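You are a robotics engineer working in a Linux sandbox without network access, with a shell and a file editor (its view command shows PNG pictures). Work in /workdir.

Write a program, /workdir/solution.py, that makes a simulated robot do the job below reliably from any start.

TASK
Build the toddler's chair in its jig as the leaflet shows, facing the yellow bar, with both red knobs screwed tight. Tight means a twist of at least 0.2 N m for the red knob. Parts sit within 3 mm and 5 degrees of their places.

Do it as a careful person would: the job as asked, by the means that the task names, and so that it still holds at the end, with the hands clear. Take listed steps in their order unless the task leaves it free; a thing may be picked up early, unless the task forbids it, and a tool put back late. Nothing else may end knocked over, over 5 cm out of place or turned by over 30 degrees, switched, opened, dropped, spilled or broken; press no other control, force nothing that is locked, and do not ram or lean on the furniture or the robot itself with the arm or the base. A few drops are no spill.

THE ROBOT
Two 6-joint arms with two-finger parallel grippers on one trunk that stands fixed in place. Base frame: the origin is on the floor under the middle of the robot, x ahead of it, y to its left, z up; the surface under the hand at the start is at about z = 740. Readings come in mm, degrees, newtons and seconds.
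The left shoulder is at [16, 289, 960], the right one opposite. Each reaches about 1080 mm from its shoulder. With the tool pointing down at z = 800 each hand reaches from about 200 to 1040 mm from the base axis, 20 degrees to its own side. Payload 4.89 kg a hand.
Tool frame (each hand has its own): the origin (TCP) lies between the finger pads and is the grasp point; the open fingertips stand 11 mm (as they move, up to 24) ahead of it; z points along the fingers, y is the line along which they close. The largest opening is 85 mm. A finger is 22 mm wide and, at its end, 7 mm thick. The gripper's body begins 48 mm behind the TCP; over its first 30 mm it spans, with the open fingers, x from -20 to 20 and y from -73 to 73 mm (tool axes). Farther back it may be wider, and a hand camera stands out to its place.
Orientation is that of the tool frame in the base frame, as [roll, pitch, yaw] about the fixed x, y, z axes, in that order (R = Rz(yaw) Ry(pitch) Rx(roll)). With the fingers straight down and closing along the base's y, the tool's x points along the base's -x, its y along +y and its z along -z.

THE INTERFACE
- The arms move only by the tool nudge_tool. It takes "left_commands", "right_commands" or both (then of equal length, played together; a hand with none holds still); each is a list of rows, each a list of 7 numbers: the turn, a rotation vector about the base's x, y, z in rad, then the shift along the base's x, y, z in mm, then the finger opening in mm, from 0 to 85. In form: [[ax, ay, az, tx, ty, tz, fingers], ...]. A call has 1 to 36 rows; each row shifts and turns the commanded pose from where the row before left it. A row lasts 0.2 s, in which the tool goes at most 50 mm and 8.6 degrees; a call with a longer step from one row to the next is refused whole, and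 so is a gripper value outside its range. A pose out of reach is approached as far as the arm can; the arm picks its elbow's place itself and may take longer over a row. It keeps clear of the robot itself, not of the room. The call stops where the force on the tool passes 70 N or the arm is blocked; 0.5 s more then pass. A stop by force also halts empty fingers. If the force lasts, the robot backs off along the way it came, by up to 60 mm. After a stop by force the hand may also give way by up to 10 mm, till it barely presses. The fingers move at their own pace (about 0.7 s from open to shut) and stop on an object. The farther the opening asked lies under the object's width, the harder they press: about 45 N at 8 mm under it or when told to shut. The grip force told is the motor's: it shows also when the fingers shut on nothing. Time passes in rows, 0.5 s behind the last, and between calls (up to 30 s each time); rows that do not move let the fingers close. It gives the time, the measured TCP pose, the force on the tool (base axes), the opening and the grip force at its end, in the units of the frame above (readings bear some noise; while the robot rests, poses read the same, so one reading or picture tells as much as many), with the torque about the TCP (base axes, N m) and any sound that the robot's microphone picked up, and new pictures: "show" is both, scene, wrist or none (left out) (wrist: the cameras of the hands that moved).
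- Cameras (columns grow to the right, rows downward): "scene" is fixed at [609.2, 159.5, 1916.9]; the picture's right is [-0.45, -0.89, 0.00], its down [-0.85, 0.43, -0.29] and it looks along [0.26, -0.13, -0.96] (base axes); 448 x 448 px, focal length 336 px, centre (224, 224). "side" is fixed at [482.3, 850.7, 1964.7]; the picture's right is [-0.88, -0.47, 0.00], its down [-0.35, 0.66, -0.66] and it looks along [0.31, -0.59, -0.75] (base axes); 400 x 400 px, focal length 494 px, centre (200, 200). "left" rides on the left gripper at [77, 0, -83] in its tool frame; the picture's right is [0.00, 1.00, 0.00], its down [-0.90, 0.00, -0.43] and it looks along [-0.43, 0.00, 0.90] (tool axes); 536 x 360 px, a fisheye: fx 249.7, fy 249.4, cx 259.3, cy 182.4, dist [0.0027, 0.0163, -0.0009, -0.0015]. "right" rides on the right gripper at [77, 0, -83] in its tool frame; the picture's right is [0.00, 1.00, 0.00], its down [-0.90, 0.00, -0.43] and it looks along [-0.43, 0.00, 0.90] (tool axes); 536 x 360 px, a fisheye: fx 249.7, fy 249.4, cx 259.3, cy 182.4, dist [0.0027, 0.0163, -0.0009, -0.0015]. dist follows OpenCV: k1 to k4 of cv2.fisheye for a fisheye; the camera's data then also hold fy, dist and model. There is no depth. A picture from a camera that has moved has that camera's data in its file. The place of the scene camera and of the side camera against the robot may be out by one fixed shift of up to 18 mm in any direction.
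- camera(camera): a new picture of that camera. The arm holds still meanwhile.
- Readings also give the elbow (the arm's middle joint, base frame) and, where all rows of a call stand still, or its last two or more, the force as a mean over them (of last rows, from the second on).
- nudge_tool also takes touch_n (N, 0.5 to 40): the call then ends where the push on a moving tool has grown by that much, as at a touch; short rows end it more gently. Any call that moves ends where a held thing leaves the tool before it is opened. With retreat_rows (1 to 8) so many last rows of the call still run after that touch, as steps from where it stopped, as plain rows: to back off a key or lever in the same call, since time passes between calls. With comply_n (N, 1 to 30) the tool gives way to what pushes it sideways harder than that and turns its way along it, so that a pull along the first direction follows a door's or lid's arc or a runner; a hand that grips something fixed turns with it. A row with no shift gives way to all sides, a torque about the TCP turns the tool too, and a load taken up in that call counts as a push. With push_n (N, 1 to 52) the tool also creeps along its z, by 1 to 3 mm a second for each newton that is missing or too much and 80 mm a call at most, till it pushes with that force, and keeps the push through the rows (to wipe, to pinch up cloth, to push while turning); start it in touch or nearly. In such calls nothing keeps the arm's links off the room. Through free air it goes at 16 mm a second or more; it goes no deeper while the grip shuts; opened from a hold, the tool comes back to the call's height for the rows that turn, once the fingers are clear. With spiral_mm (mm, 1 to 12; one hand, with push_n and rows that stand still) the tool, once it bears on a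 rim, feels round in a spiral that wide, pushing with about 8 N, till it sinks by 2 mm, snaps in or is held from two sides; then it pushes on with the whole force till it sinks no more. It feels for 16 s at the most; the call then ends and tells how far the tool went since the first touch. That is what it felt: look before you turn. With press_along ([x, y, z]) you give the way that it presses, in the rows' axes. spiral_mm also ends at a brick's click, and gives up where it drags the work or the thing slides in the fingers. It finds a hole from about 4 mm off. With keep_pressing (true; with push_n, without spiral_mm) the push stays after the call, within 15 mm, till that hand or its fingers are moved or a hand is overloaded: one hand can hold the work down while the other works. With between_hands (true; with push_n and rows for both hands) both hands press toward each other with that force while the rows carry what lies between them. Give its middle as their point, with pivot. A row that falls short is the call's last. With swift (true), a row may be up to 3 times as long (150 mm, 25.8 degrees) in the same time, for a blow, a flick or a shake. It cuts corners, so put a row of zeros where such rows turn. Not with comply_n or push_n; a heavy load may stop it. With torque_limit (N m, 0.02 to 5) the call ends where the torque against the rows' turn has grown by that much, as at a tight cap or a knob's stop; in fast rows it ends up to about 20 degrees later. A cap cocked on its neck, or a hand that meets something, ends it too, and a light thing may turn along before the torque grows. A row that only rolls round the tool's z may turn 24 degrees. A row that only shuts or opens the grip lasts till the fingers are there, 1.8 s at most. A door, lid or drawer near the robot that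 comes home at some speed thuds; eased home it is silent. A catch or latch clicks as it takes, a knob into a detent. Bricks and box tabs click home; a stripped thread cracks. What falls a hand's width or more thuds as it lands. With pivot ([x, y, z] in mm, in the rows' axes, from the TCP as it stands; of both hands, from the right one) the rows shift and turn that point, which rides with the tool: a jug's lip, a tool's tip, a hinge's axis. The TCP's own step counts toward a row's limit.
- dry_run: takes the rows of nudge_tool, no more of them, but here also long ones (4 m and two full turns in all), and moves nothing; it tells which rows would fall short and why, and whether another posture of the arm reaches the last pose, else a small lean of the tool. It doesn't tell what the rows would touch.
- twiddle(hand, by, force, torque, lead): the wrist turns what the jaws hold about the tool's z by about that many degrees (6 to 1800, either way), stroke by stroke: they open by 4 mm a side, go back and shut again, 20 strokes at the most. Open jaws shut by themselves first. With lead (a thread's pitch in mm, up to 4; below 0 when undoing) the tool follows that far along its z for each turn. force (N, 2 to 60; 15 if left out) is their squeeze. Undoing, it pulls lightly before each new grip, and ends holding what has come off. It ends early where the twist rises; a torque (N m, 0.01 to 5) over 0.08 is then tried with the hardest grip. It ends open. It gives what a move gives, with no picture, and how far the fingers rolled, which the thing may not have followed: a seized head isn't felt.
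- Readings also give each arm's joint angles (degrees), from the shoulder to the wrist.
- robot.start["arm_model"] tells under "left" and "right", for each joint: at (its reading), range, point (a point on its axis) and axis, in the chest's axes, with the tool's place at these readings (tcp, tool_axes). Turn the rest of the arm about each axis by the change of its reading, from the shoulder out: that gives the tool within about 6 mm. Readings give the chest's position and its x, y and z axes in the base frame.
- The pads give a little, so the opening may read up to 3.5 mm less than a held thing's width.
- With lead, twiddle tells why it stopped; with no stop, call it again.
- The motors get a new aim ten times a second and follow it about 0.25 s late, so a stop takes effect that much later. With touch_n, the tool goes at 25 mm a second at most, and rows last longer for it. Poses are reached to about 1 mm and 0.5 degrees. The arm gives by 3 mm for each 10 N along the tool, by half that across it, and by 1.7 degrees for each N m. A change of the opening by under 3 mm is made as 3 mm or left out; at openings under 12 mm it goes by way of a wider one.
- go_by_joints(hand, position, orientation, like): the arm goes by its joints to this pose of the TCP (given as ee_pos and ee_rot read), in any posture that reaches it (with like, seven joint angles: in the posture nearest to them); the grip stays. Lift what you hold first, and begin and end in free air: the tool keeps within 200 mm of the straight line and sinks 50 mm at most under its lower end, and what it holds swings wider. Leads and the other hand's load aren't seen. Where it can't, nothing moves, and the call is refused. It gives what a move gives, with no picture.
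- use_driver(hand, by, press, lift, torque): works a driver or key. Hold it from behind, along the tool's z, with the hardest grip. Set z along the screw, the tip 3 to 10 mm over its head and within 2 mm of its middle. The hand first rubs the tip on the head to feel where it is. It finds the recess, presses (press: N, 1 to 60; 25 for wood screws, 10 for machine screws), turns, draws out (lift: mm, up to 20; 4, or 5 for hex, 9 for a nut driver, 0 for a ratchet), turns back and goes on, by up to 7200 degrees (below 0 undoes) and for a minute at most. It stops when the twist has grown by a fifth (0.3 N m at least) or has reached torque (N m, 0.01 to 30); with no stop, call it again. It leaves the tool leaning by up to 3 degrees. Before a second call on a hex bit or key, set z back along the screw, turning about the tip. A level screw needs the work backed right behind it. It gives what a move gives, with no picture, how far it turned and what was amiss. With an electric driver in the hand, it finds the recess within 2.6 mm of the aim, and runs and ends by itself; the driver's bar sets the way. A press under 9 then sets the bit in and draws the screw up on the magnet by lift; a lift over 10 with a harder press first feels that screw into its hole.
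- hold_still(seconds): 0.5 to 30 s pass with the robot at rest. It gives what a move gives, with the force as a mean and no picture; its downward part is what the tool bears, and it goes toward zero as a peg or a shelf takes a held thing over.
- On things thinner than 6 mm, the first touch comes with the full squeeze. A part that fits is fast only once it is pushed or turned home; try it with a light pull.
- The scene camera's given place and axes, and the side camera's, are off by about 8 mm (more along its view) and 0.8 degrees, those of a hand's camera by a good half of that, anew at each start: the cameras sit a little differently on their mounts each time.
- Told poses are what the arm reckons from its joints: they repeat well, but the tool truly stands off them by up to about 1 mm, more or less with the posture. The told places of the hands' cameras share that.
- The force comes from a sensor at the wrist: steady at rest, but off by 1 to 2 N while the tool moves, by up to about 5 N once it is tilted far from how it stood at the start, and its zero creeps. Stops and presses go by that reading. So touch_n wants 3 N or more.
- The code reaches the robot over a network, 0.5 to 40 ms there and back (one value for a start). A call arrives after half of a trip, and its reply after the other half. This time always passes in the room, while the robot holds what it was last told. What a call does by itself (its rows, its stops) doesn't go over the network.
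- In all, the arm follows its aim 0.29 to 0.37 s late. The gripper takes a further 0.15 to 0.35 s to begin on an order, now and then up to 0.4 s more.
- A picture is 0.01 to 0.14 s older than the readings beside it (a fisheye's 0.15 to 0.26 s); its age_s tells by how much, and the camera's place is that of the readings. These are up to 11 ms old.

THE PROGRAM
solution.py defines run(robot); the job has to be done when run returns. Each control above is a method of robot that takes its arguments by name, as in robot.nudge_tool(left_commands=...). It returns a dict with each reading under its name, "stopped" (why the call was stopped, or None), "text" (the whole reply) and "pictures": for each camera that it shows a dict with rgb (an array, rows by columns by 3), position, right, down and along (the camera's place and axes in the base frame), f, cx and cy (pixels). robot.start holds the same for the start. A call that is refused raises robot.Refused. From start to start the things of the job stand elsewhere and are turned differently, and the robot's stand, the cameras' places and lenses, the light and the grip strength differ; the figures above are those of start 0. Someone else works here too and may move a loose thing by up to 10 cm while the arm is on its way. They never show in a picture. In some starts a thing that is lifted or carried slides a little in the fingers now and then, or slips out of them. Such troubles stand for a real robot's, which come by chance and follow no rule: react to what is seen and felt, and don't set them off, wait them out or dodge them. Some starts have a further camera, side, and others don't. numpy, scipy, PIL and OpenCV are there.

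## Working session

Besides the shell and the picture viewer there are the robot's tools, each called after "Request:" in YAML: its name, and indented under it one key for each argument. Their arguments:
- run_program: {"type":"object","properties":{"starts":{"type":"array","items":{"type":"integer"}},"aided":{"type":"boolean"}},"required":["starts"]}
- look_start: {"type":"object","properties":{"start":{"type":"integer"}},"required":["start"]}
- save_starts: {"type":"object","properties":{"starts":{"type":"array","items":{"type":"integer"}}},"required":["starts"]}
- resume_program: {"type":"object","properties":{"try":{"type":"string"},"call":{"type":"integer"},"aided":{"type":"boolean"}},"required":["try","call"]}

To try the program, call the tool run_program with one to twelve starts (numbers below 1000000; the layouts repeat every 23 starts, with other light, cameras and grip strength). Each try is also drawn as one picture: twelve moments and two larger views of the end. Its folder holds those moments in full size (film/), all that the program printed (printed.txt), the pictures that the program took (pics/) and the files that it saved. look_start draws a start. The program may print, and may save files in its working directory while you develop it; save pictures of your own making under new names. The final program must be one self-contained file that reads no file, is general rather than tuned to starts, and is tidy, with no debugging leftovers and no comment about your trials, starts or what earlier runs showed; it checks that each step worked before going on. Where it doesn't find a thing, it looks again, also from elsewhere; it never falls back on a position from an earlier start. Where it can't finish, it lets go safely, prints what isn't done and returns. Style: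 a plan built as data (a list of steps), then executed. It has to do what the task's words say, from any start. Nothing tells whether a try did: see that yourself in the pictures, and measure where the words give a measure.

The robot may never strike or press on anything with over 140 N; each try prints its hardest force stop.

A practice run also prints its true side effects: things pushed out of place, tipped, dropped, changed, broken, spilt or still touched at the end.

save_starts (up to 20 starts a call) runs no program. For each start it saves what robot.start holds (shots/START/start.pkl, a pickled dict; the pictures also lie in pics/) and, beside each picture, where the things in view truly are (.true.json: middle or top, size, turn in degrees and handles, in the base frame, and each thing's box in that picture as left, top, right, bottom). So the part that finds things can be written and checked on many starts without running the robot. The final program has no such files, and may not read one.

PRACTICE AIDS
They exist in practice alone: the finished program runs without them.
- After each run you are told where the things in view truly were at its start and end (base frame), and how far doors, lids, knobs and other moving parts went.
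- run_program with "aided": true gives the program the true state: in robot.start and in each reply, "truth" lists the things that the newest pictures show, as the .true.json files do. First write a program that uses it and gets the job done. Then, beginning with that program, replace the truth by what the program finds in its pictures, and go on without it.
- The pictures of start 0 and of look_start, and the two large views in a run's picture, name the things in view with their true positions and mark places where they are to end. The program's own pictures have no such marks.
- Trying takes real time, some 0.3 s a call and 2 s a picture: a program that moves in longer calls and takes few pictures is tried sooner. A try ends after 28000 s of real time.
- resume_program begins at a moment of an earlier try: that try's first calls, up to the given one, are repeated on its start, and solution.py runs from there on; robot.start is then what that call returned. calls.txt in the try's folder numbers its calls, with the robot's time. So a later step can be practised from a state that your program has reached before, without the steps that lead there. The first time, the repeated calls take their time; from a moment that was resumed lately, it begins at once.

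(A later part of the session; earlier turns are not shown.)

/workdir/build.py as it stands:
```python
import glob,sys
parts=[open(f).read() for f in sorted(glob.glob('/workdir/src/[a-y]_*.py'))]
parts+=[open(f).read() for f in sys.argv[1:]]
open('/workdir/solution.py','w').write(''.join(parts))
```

```bash
cd /workdir && cat src/g_plan.py
```

```text
# ---------------------------------------------------------------------------
# Planning: routes, and by which hand and grasp a part gets where
# ---------------------------------------------------------------------------

MARGIN, HOVER, STANDOFF = 16.0, 14.0, 60.0
SCOOP_ROOM = Shape([box((-300, -110), 110, (-22, 60))])
APPROACH = ((0, 1.2), (6, 3.5), (16, 3.5), (30, 4), (45, 5), (STANDOFF, 7))


def moved(poses, by):
    result = np.array(poses, float)
    result[..., :3, 3] += by
    return result


def arm_at(hand, tool, opening):
    """The gripper and the links of an arm, as things."""
    return [Thing("gripper", np.eye(4), gripper_shape(round(opening)), hand),
            Thing("links", np.eye(4), Postures(hand, tool).shape())]


class Room:
    """What one hand has to stay clear of: the loose things, and the other arm with its load at some poses of its tool."""

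    def __init__(self, hand, things, other_tools=(), other_opening=85):
        self.hand = hand
        self.solids = Solids([(thing, thing.pose) for thing in things if thing.hand is None])
        loads = [thing for thing in things if thing.hand == other(hand)]
        self.other_arm = Solids([(thing, tool @ thing.pose if thing.hand else thing.pose) for tool in other_tools
                                 for thing in arm_at(other(hand), tool, other_opening) + loads])

    def clearances(self, poses, opening, load=None, spare=0.0):
        """How far gripper, load and arm stay from everything at each pose, up to MARGIN; negative out of reach."""
        result = np.where(Postures(self.hand, poses).spare > spare, MARGIN, -999.0)
        reached, gripper = np.flatnonzero(result > 0), gripper_shape(round(opening)).body
        for start in range(0, len(reached), 150):
            which = reached[start:start + 150]
            arm, gaps = Postures(self.hand, poses[which]), []
            for solids, extra in ((self.solids, 0), (self.other_arm, 20)):
                gaps += [solids.clearances(gripper, poses[which], MARGIN + extra) - extra,
                         arm.clearances(solids, MARGIN + extra) - extra]
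                if load:
                    gaps.append(solids.clearances(load.shape.body, poses[which] @ load.pose, MARGIN + extra) - extra)
            result[which] = np.min(gaps, 0)
        return result

    def access(self, poses, grasps, part, rise=0.0):
        """For tool poses at a part: how easily open fingers get in and out (-inf for not at all), and the way out.

        With rise, the shut fingers also have to come down from that high.
        """
        flat, own = poses.reshape(-1, 4, 4), Solids([(part, part.pose)])
        ease, ways = np.full(len(flat), -np.inf), np.zeros((len(flat), 3))
        usable = np.flatnonzero(self.clearances(flat, grasps.width, spare=3) > 1.2)
        for height in np.linspace(0, rise, 4)[1:] if rise else ():
            usable = usable[self.clearances(moved(flat[usable], height * UP), grasps.width, spare=3) > 3]
        back = -flat[:, :3, 2]
        for way in (back, np.tile(UP, (len(flat), 1)), unit(back * (1, 1, 0))):
            live, total = usable[np.isinf(ease[usable]) & (np.linalg.norm(way[usable], axis=1) > 0.5)], np.zeros(len(flat))
            for distance, margin in APPROACH:
                there = moved(flat[live], distance * way[live])
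                gaps = self.clearances(there, grasps.opening)
                total[live] += gaps
                live = live[(gaps > margin) & (own.clearances(gripper_shape(grasps.opening).body, there, 2) > 0.5)]
            ease[live], ways[live] = 1.5 * total[live] / (MARGIN * len(APPROACH)), way[live]
        spare = np.minimum(Postures(self.hand, flat).spare, Postures(self.hand, moved(flat, rise * UP)).spare)
        ease += 1.5 * np.sqrt(np.clip(spare, 0, 50) / 50) + 0.2 * dot(flat[:, :3, 2], unit((flat[:, :3, 3] - SHOULDER[self.hand]) * (1, 1, 0)))
        return ease.reshape(poses.shape[:-2]), ways.reshape(poses.shape[:-2] + (3,))

    def route(self, start, goal, opening, load=None, persist=True):
        """Tool poses of a free way from start to goal, or None. Near its ends the way may be as tight as they are."""
        ends = np.array([start, goal])
        at_ends = self.clearances(ends, opening, load, spare=-30)
        least_spare = min(0, Postures(self.hand, ends).spare.min() - 1)

        def free(poses):
            away = np.linalg.norm(poses[None, :, :3, 3] - ends[:, None, :3, 3], axis=2)
            needed = (at_ends[:, None] - 1.2 + 0.15 * np.maximum(away - 40, 0)).min(0)
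            return self.clearances(poses, opening, load, least_spare) > np.minimum(needed, MARGIN - 1)

        halfway = between(start, goal, 0.5)[0]
        attitudes = (start, goal, halfway, halfway @ ROLLS[1], tool_pose((0, 0, 0), 0, 30))
        nodes = [moved(end, (-back, 0, up)) for end in ends for back in (0, 70, 170)
                 for up in (0, 40, 100, 170, 260) if back or up]
        nodes += [moved(end, -80 * end[:3, 2]) for end in ends]
        nodes += [frame((x, y, z), pose[:3, :3]) for pose in attitudes for y in ends[:, 1, 3]
                  for x, z in ((650, 1000), (680, 1150))]
        path = lazy_path([start, *nodes, goal], free)
        winding = None if path or not persist else explored(start, goal, free)
        return path or winding and (lazy_path(winding, free) or winding)


def travel_costs(starts, ends):
    """Infinite for about half a turn, of which it is not clear which way round it goes."""
    angle = np.arccos(np.clip((np.einsum("aij,bij->ab", starts[:, :3, :3], ends[:, :3, :3]) - 1) / 2, -1, 1))
    distance = np.linalg.norm(starts[:, None, :3, 3] - ends[:, :3, 3], axis=2)
    return np.where(angle < 2.95, distance + 120 * angle + 25, np.inf)


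def lazy_path(nodes, free):
    """The shortest way from the first node to the last over the others, testing only the stretches that it tries."""
    nodes = np.array([nodes[0], *itertools.compress(nodes[1:-1], free(np.array(nodes))[1:]), nodes[-1]])
    costs, last, tested = travel_costs(nodes, nodes), len(nodes) - 1, set()
    for _ in range(250):
        before, path = dijkstra(costs, indices=last, return_predecessors=True)[1], [0]
        if before[0] < 0:
            break
        while path[-1] != last:
            path.append(before[path[-1]])
        for a, b in without(zip(path, path[1:]), *tested):
            if not all(free(line(nodes[a], nodes[b], *pace)).all() for pace in ((40, 15), (7, 3))):
                costs[a, b] = costs[b, a] = np.inf
                break
            tested.add((a, b))
        else:
            return list(nodes[path])
    return None


def explored(start, goal, free):
    """Some free way from start to goal, found by two random trees that grow till they meet, or None."""
    rng, trees = np.random.default_rng(0), ([[start]], [[goal]])
    for count in range(700):
        first_tree, second_tree = trees[count % 2], trees[1 - count % 2]
        origin = first_tree[rng.integers(len(first_tree))][-1]
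        step = rng.uniform(0.2, 1.5) * rng.normal((-30, 0, 30, 0, 0, 0), spreads(80, 80, 60, 15, 15, 25))
        aim = about(origin[:3, 3], twist(step)) @ origin
        for tree in (first_tree, second_tree):
            branch = tree[travel_costs(np.array([branch[-1] for branch in tree]), aim[None]).argmin()]
            way = line(branch[-1], aim, 7, 3)
            reached = np.append(free(way[1:]), False).argmin()
            if reached < min(2, len(way) - 1):
                break
            aim = way[reached]
            tree.append(branch + [aim])
        else:
            if reached == len(way) - 1:
                return trees[0][-1] + trees[1][-1][-2::-1]
    return None


class Transfer:
    """How one hand takes a part at a pose, where it brings it, and the transfer that holds it out to that hand."""

    def __init__(self, hand, part, pose, grasps, index, way, goal, score, source=None):
        self.hand, self.part, self.pose, self.grasps, self.way = hand, part, pose, grasps, way
        self.entry, self.shut, self.hold = grasps.entries[index], grasps.shuts[index], grasps.poses[index]
        self.row, self.goal, self.score, self.source = index[0], goal, score, source


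def is_pinned(part, things):
    """Whether a bar or a peg lies on the part."""
    parts = Solids([(thing, thing.pose) for thing in things if thing.kind in BARS + PEGS and not thing.hand])
    gaps = parts.clearances(part.shape.body, np.array([moved(part.pose, height * UP) for height in (0, 8, 16)]), 0)
    return gaps[1:].min() < gaps[0] - 3


class Transfers:
    """All ways to take a part where it lies, or where a source holds it out."""

    def __init__(self, part, things, source=None):
        self.part, self.things, self.source, self.takings = part, without(things, part), source, {}
        self.rooms = {hand: Room(hand, self.things) for hand in HANDS}
        self.pose, self.taking_rooms = part.pose, {} if is_pinned(part, self.things) else self.rooms
        if source:
            taker, tool = other(source.hand), source.goal @ source.hold
            room = Room(taker, self.things, [tool, tool @ shift(z=-STANDOFF)], source.grasps.opening)
            self.pose, self.taking_rooms = source.goal, {taker: room}

    def choices(self, *styles):
        return [(hand, grasps) for grasps in grasps_of(self.part.kind) for hand in self.taking_rooms
                if grasps.style in styles]

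    def has_room(self, hand, grasps, index):
        """Whether there is room for what a grasp does with the part: a skewed one swings it, a scoop stands it up."""
        room, hold = self.rooms[hand], grasps.poses[index]
        if grasps.style == "scoop":
            rim, tips = standing_up(hold)
            return room.clearances(self.pose @ tips @ rim, grasps.opening, spare=3).min() > 3
        if grasps.style == "skewed" and self.part.kind != "knob":
            swung = moved(self.pose @ grasps.entries[index] @ inverse(hold), 4 * UP)
            return room.solids.clearances(self.part.shape.body, swung[None], 2)[0] >= 2
        return True

    def taking(self, hand, grasps):
        """The grasps that can be had, the best first, with their ease and way in each turn."""
        if (hand, grasps) not in self.takings:
            ease, ways = self.taking_rooms[hand].access(self.pose @ grasps.entries, grasps, Thing(self.part.kind, self.pose))
            for index in zip(*np.nonzero(np.isfinite(ease))):
                if not self.has_room(hand, grasps, index):
                    ease[index] = -np.inf
            ease -= grasps.costs[:, None]
            rows = np.argsort(-ease.max(1))[:np.isfinite(ease).any(1).sum()]
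            self.takings[hand, grasps] = rows, ease[rows], ways[rows]
        return self.takings[hand, grasps]

    def by(self, hand, grasps, goal, rise, most=None):
        """The best transfer with the most so many best of these grasps, or None."""
        rows, taking, ways = (column[:most] for column in self.taking(hand, grasps))
        starts, ends = self.pose @ grasps.poses[rows], goal @ grasps.poses[rows]
        leaving = self.rooms[hand].access(ends, grasps, Thing(self.part.kind, goal), rise)[0]
        alike = np.einsum("naij,nbij->nab", starts[..., :3, :3], ends[..., :3, :3])
        scores = taking[:, :, None] + leaving[:, None, :] + 0.2 * alike
        if not np.isfinite(scores).any():
            return None
        n, a, b = np.unravel_index(scores.argmax(), scores.shape)
        spun = ends[n, b] @ inverse(grasps.poses[rows[n], a])
        return Transfer(hand, self.part, self.pose, grasps, (rows[n], a), ways[n, a], spun, scores.max(), self.source)

    def to_place(self, goal, rise):
        """The best transfer that is fit to put the part in at the goal, coming down from rise above it, or None."""
        choices = self.choices("plain") if self.source else self.choices("plain", "scoop")
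        return best_of(self.by(hand, grasps, goal, rise) for hand, grasps in choices if grasps.fits)

    def to_table(self, spot):
        """The best transfer to a spot on the table by the surest style of grasp that allows one, or None."""
        transfers = (best_of(self.by(*choice, spot, HOVER, 60) for choice in self.choices(style))
                     for style in ("plain", "rough", "skewed"))
        return next(filter(None, transfers), None)

    def easiest(self):
        """The easiest way to take the part, with no goal."""
        return best_of(Transfer(hand, self.part, self.pose, grasps, (rows[0], ease[0].argmax()), ways[0, ease[0].argmax()],
                                None, ease[0].max())
                       for hand, grasps in self.choices("plain", "scoop", "rough", "skewed")
                       for rows, ease, ways in [self.taking(hand, grasps)] if len(rows))

    def offers(self):
        """Transfers, picked at random, that hold the part out over the table towards the other hand."""
        rng, middle = np.random.default_rng(0), self.part.shape.body.middle
        choices = [choice for choice in self.choices("plain", "scoop") if len(self.taking(*choice)[0])]
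        for _ in range(1500 if choices else 0):
            hand, grasps = choices[rng.integers(len(choices))]
            rows, ease, ways = self.taking(hand, grasps)
            n = int(len(rows) * rng.random() ** 2)
            index, attitude = (rows[n], ease[n].argmax()), rng.uniform((0, 20, -180), (110, 110, 180))
            shown = tool_pose((0, 0, 0), attitude[0] * (-1 if hand == "left" else 1), *attitude[1:]) @ inverse(grasps.poses[index])
            shown = moved(shown, rng.uniform((670, -250, 930), (760, 250, 1120)) - apply(shown, middle))
            tools = shown @ grasps.poses[index] @ np.array([shift(), shift(z=-STANDOFF)])
            load = Thing(self.part.kind, inverse(grasps.poses[index]))
            if self.rooms[hand].clearances(tools, grasps.opening, load, spare=30).min() >= MARGIN:
                yield Transfer(hand, self.part, self.pose, grasps, index, ways[n, index[1]], shown, ease[n].max())

    def by_both_hands(self, goal, rise):
        """A transfer to a place for which one hand passes the part to the other, or None."""
        onward = (Transfers(self.part, self.things, offer).to_place(goal, rise) for offer in self.offers())
        found = itertools.islice(filter(None, itertools.islice(onward, 250)), 12)
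        return max(found, key=lambda transfer: transfer.score + transfer.source.score, default=None)


def best_of(transfers):
    return max(filter(None, transfers), key=lambda transfer: transfer.score, default=None)


def first(things, kind):
    return next(thing for thing in things if thing.kind == kind)


def staging_spots(kind, tip, things):
    """Free poses for a part on the table, unlike each other, the roomiest near the jig's front first."""
    table, jig, body = first(things, "table"), first(things, "jig"), SHAPES[kind].body
    low, high, rest = table.shape.skin.min(0), table.shape.skin.max(0), resting(kind, tip, TABLE_Z)
    places = itertools.product(np.arange(low[0] + 35, 1000, 20), np.arange(low[1] + 110, high[1] - 110, 35), (0,))
    yaws = range(0, 360 // SYMMETRY[kind] if tip[2, 2] > 0.99 else 360, 30)
    spots = np.array([frame(place) @ turn("z", yaw) @ rest for place in places for yaw in yaws])
    solids = Solids([(thing, thing.pose) for thing in without(things, table) if not thing.hand])
    gaps = np.concatenate([solids.clearances(body, spots[k:k + 200], 45) for k in range(0, len(spots), 200)])
    front = (body.centres @ spots[:, 0, :3].T - body.radii[:, None]).min(0) + spots[:, 0, 3]
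    costs = np.linalg.norm(spots[:, :2, 3] - (690, jig.pose[1, 3] - 120), axis=1) - 6 * gaps - 3 * np.minimum(front - low[0], 60)
    spots = spots[[k for k in np.argsort(costs) if gaps[k] > 18 and front[k] > low[0] + 5]]
    while len(spots):
        yield spots[0]
        spots = spots[np.linalg.norm(spots[:, :3] @ (100, 0, 0, 0) - spots[0, :3] @ (100, 0, 0, 0), axis=1)
                      + np.linalg.norm(spots[:, :3, 3] - spots[0, :3, 3], axis=1) > 85]


def tips_for(part):
    """The attitudes in which to set a part down, the best first; a peg is laid flat."""
    if part.kind in PEGS:
        return TIPS[part.kind][1:]
    return sorted(TIPS[part.kind], key=lambda tip: -tip[2, :3] @ part.pose[2, :3])


def staging(part, things, later, goal, rise):
    """A transfer that sets the part down on the table so that it can go on to the goal among the later things."""
    transfers, choices = Transfers(part, things), []
    seats = [seat for seat in things if seat.kind == "seat" and seat.pose[2, 3] < TABLE_Z + 60]
    taken = without(things + later, part) + [Thing("room", seat.pose, SCOOP_ROOM) for seat in seats]
    for tip in tips_for(part) if transfers.easiest() and part.kind != "seat" else ():
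        for spot in itertools.islice(staging_spots(part.kind, tip, taken), 30):
            transfer = transfers.to_table(spot)
            onward = transfer and Transfers(Thing(part.kind, transfer.goal), without(later, part)).to_place(goal, rise)
            if onward:
                choices.append((transfer.score + onward.score, transfer))
            if len(choices) == 4:
                break
        if choices:
            return max(choices, key=lambda choice: choice[0])[1]
    return None


def blockers(part, things, loose):
    """As few as possible of the nearby loose things without which the part could be taken."""
    middle, gone = pivot_of(part)[:3, 3], []
    for thing in sorted(without(loose, part), key=lambda thing: np.linalg.norm(pivot_of(thing)[:3, 3] - middle))[:8]:
        gone.append(thing)
        if Transfers(part, without(things, *gone)).easiest():
            for spared in gone[:-1]:
                if Transfers(part, without(things, *without(gone, spared))).easiest():
                    gone.remove(spared)
            return gone
    return []


def presses(part):
    """Poses of the tool with its shut fingertips on top of a part, and how awkward each is."""
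    own, poses, costs = Solids([(part, part.pose)]), [], []
    for along in (0, 25, -25, 60, -60):
        above = apply(part.pose, part.shape.body.middle + along * part.shape.axis) + 200 * UP
        top = above - min(own.cast(above, -UP[None])[0][0], 400) * UP
        for azimuth, tilt, roll in itertools.product(range(0, 360, 15), (15, 30, 45, 55, 64), (0, 180)):
            poses.append(frame(top) @ turn("z", azimuth) @ by_tips((0, 0, 0), 0, tilt, roll))
            costs.append(abs(along) / 40 + tilt / 60 + roll / 900)
    on_top = np.abs(own.clearances(gripper_shape(0).body, moved(poses, 3 * UP), 6) - 3) < 2
    return np.array(poses)[on_top], np.array(costs)[on_top]


def dragging(part, things):
    """A hand, the pose in which it presses on a lying part, and a shift to where the part can be taken; or None."""
    others, table, options = without(things, part), first(things, "table"), []
    if part.kind == "knob" or is_pinned(part, others):
        return None
    obstacles, (poses, costs) = Solids([(thing, thing.pose) for thing in without(others, table)]), presses(part)
    rooms = [Room(hand, others) for hand in HANDS]
    starts = [np.min([room.clearances(moved(poses, up * UP), 0, spare=3) for up in (0, 20, 40)], 0) > 3 for room in rooms]
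    margin = 35 if part.kind == "seat" else 60
    low, high = table.shape.skin.min(0) + margin, table.shape.skin.max(0) - margin
    for distance, azimuth in itertools.product((30, 60, 100, 150, 200, 260), range(0, 360, 20)):
        by = apply(turn("z", azimuth), (distance, 0, 0))
        there, middle = Thing(part.kind, moved(part.pose, by)), pivot_of(part)[:3, 3] + by
        gaps = obstacles.clearances(part.shape.body, moved(line(part.pose, there.pose, 6), 2 * UP), 5)
        would_roll = SYMMETRY[part.kind] > 4 and abs(part.pose[:3, 2] @ by) < 0.96 * distance
        if would_roll or ((middle < low) | (middle > high))[:2].any() or gaps.min() < gaps[0] - 2 or gaps[-1] < 5:
            continue
        taking = Transfers(there, others).easiest()
        for room, usable in zip(rooms, map(np.flatnonzero, starts)) if taking else ():
            for share in np.linspace(1, 0, 2 + distance // 20):
                usable = usable[room.clearances(moved(poses[usable], share * by), 0, spare=3) > 3]
            options += [(taking.score - costs[k] - distance / 150, room.hand, poses[k], by) for k in usable]
        if any(score > 1 - distance / 100 for score, *_ in options):
            break
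    return max(options, key=lambda option: option[0])[1:] if options else None
```

```bash
cd /workdir && cat t/d2.py; ls t runs
```

```text
from lib import *
from p5 import Dry
job,views=loadjob('runs/026_start36/look0066.pkl')
j=Dry(job.things); t=time.time(); j.lay_out(); print(j.out,time.time()-t)
try:
  for place in PLACES:
    b=j.transfer_to(place); j.take(b); b.part.pose=j.home(place); j.built[place]=b.part
except Mishap as m: print(m)
print(j.out,time.time()-t)
runs:
003_start22
004_start0
005_start0
006_start0
007_start0
008_start0
009_start0
010_start0
011_start0
012_start0
013_start0
014_start0
015_start0
016_start0
017_start0
017_start10
017_start12
017_start14
017_start2
017_start22
018_start0
019_start0
019_start12
019_start2
020_start1
020_start10
020_start12
020_start14
020_start16
020_start22
020_start3
020_start6
021_start11
021_start13
021_start15
021_start17
021_start18
021_start19
021_start20
021_start4
021_start5
021_start7
021_start8
021_start9
022_start19
023_start100
023_start101
023_start102
023_start103
023_start104
023_start105
023_start106
023_start107
023_start108
023_start109
023_start110
023_start111
024_start100
024_start101
024_start102
025_start103
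026_start21
026_start32
026_start34
026_start35
026_start36
026_start37
026_start38
026_start39
026_start40
026_start41
026_start42
026_start45
027_start32
028_start36
029_start36

t:
a1.py
a2.py
b1.py
b2.py
b3.py
b4.py
col.pkl
col.py
d1.py
d2.py
d3.py
d4.py
d5.py
e1.py
e2.py
e3.py
e4.py
ed1.py
ed2.py
ed3.py
ed4.py
f1.py
f2.py
f3.py
f4.py
f5.py
f6.py
f7.py
g1.py
g2.py
g3.py
k1.py
k2.py
l1.py
m1.py
p1.py
p2.py
p3.py
p4.py
p5.py
p6.py
p7.py
pa.py
q1.py
q2.py
q3.py
q4.py
r1.py
s1.py
s2.py
v1.py
v2.py
v3.py
```

```bash
cd /workdir && python build.py hooks.py && cat t/p5.py && (PYTHONPATH=$PYTHONPATH:/workdir/t timeout 560 ./py t/d2.py)
```

```text
from lib import *
import sys
def ts(P):
    z=P[:3,2]; return 'az%d t%d'%(math.degrees(math.atan2(z[1],z[0])),math.degrees(math.acos(min(1,-z[2]))))
def ps(P): return '(%d,%d,%d)'%(*P[:2,3],heading(P))
class Dry(Job):
    def __init__(s,things): s.things,s.built,s.tight,s.out=things,{},set(),[]
    def take(s,t):
        if t.source: s.out.append('HANDOVER')
        s.last=t
    def set_down(s,p,spot,h=0): s.out.append('[%s%s>%s%s%s]'%(p.kind,ps(p.pose),s.last.hand[0],{'rough':'~','skewed':'/'}.get(s.last.grasps.style,''),ps(spot))); p.pose=spot
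    def drag(s,p):
        r=dragging(p,s.things); s.out.append('[DRAG %s%s %s]'%(p.kind,ps(p.pose),r and (r[0][0],r[2].round())))
        if r: p.pose=moved(p.pose,r[2])
        return bool(r)
    def put_away(s,p): s.out.append('PUTAWAY'); raise Mishap('x')
if __name__=='__main__':
  for s in map(int,sys.argv[1:]):
    j=Dry(true_scene(s)); t=time.time(); j.lay_out()
    try:
      for place in PLACES:
        b=j.transfer_to(place); j.take(b); k=place.kind
        j.out.append(b.hand[0] if k not in BARS+('seat',) else '%s:%s%.1f(%d)'%(k[:2],b.hand[0],b.score,b.hold[0,3]))
        b.part.pose=j.home(place); j.built[place]=b.part
    except Mishap as m: j.out.append('FAIL %s'%m)
    print(s,' '.join(j.out),'%.0fs'%(time.time()-t),flush=True)
["[DRAG rail(1052,116,-105) ('l', array([-60.,   0.,   0.]))]"] 82.55213117599487
["[DRAG rail(1052,116,-105) ('l', array([-60.,   0.,   0.]))]", '[rail(992,116,-105)>l/(643,-70,-90)]'] 118.03837633132935
```

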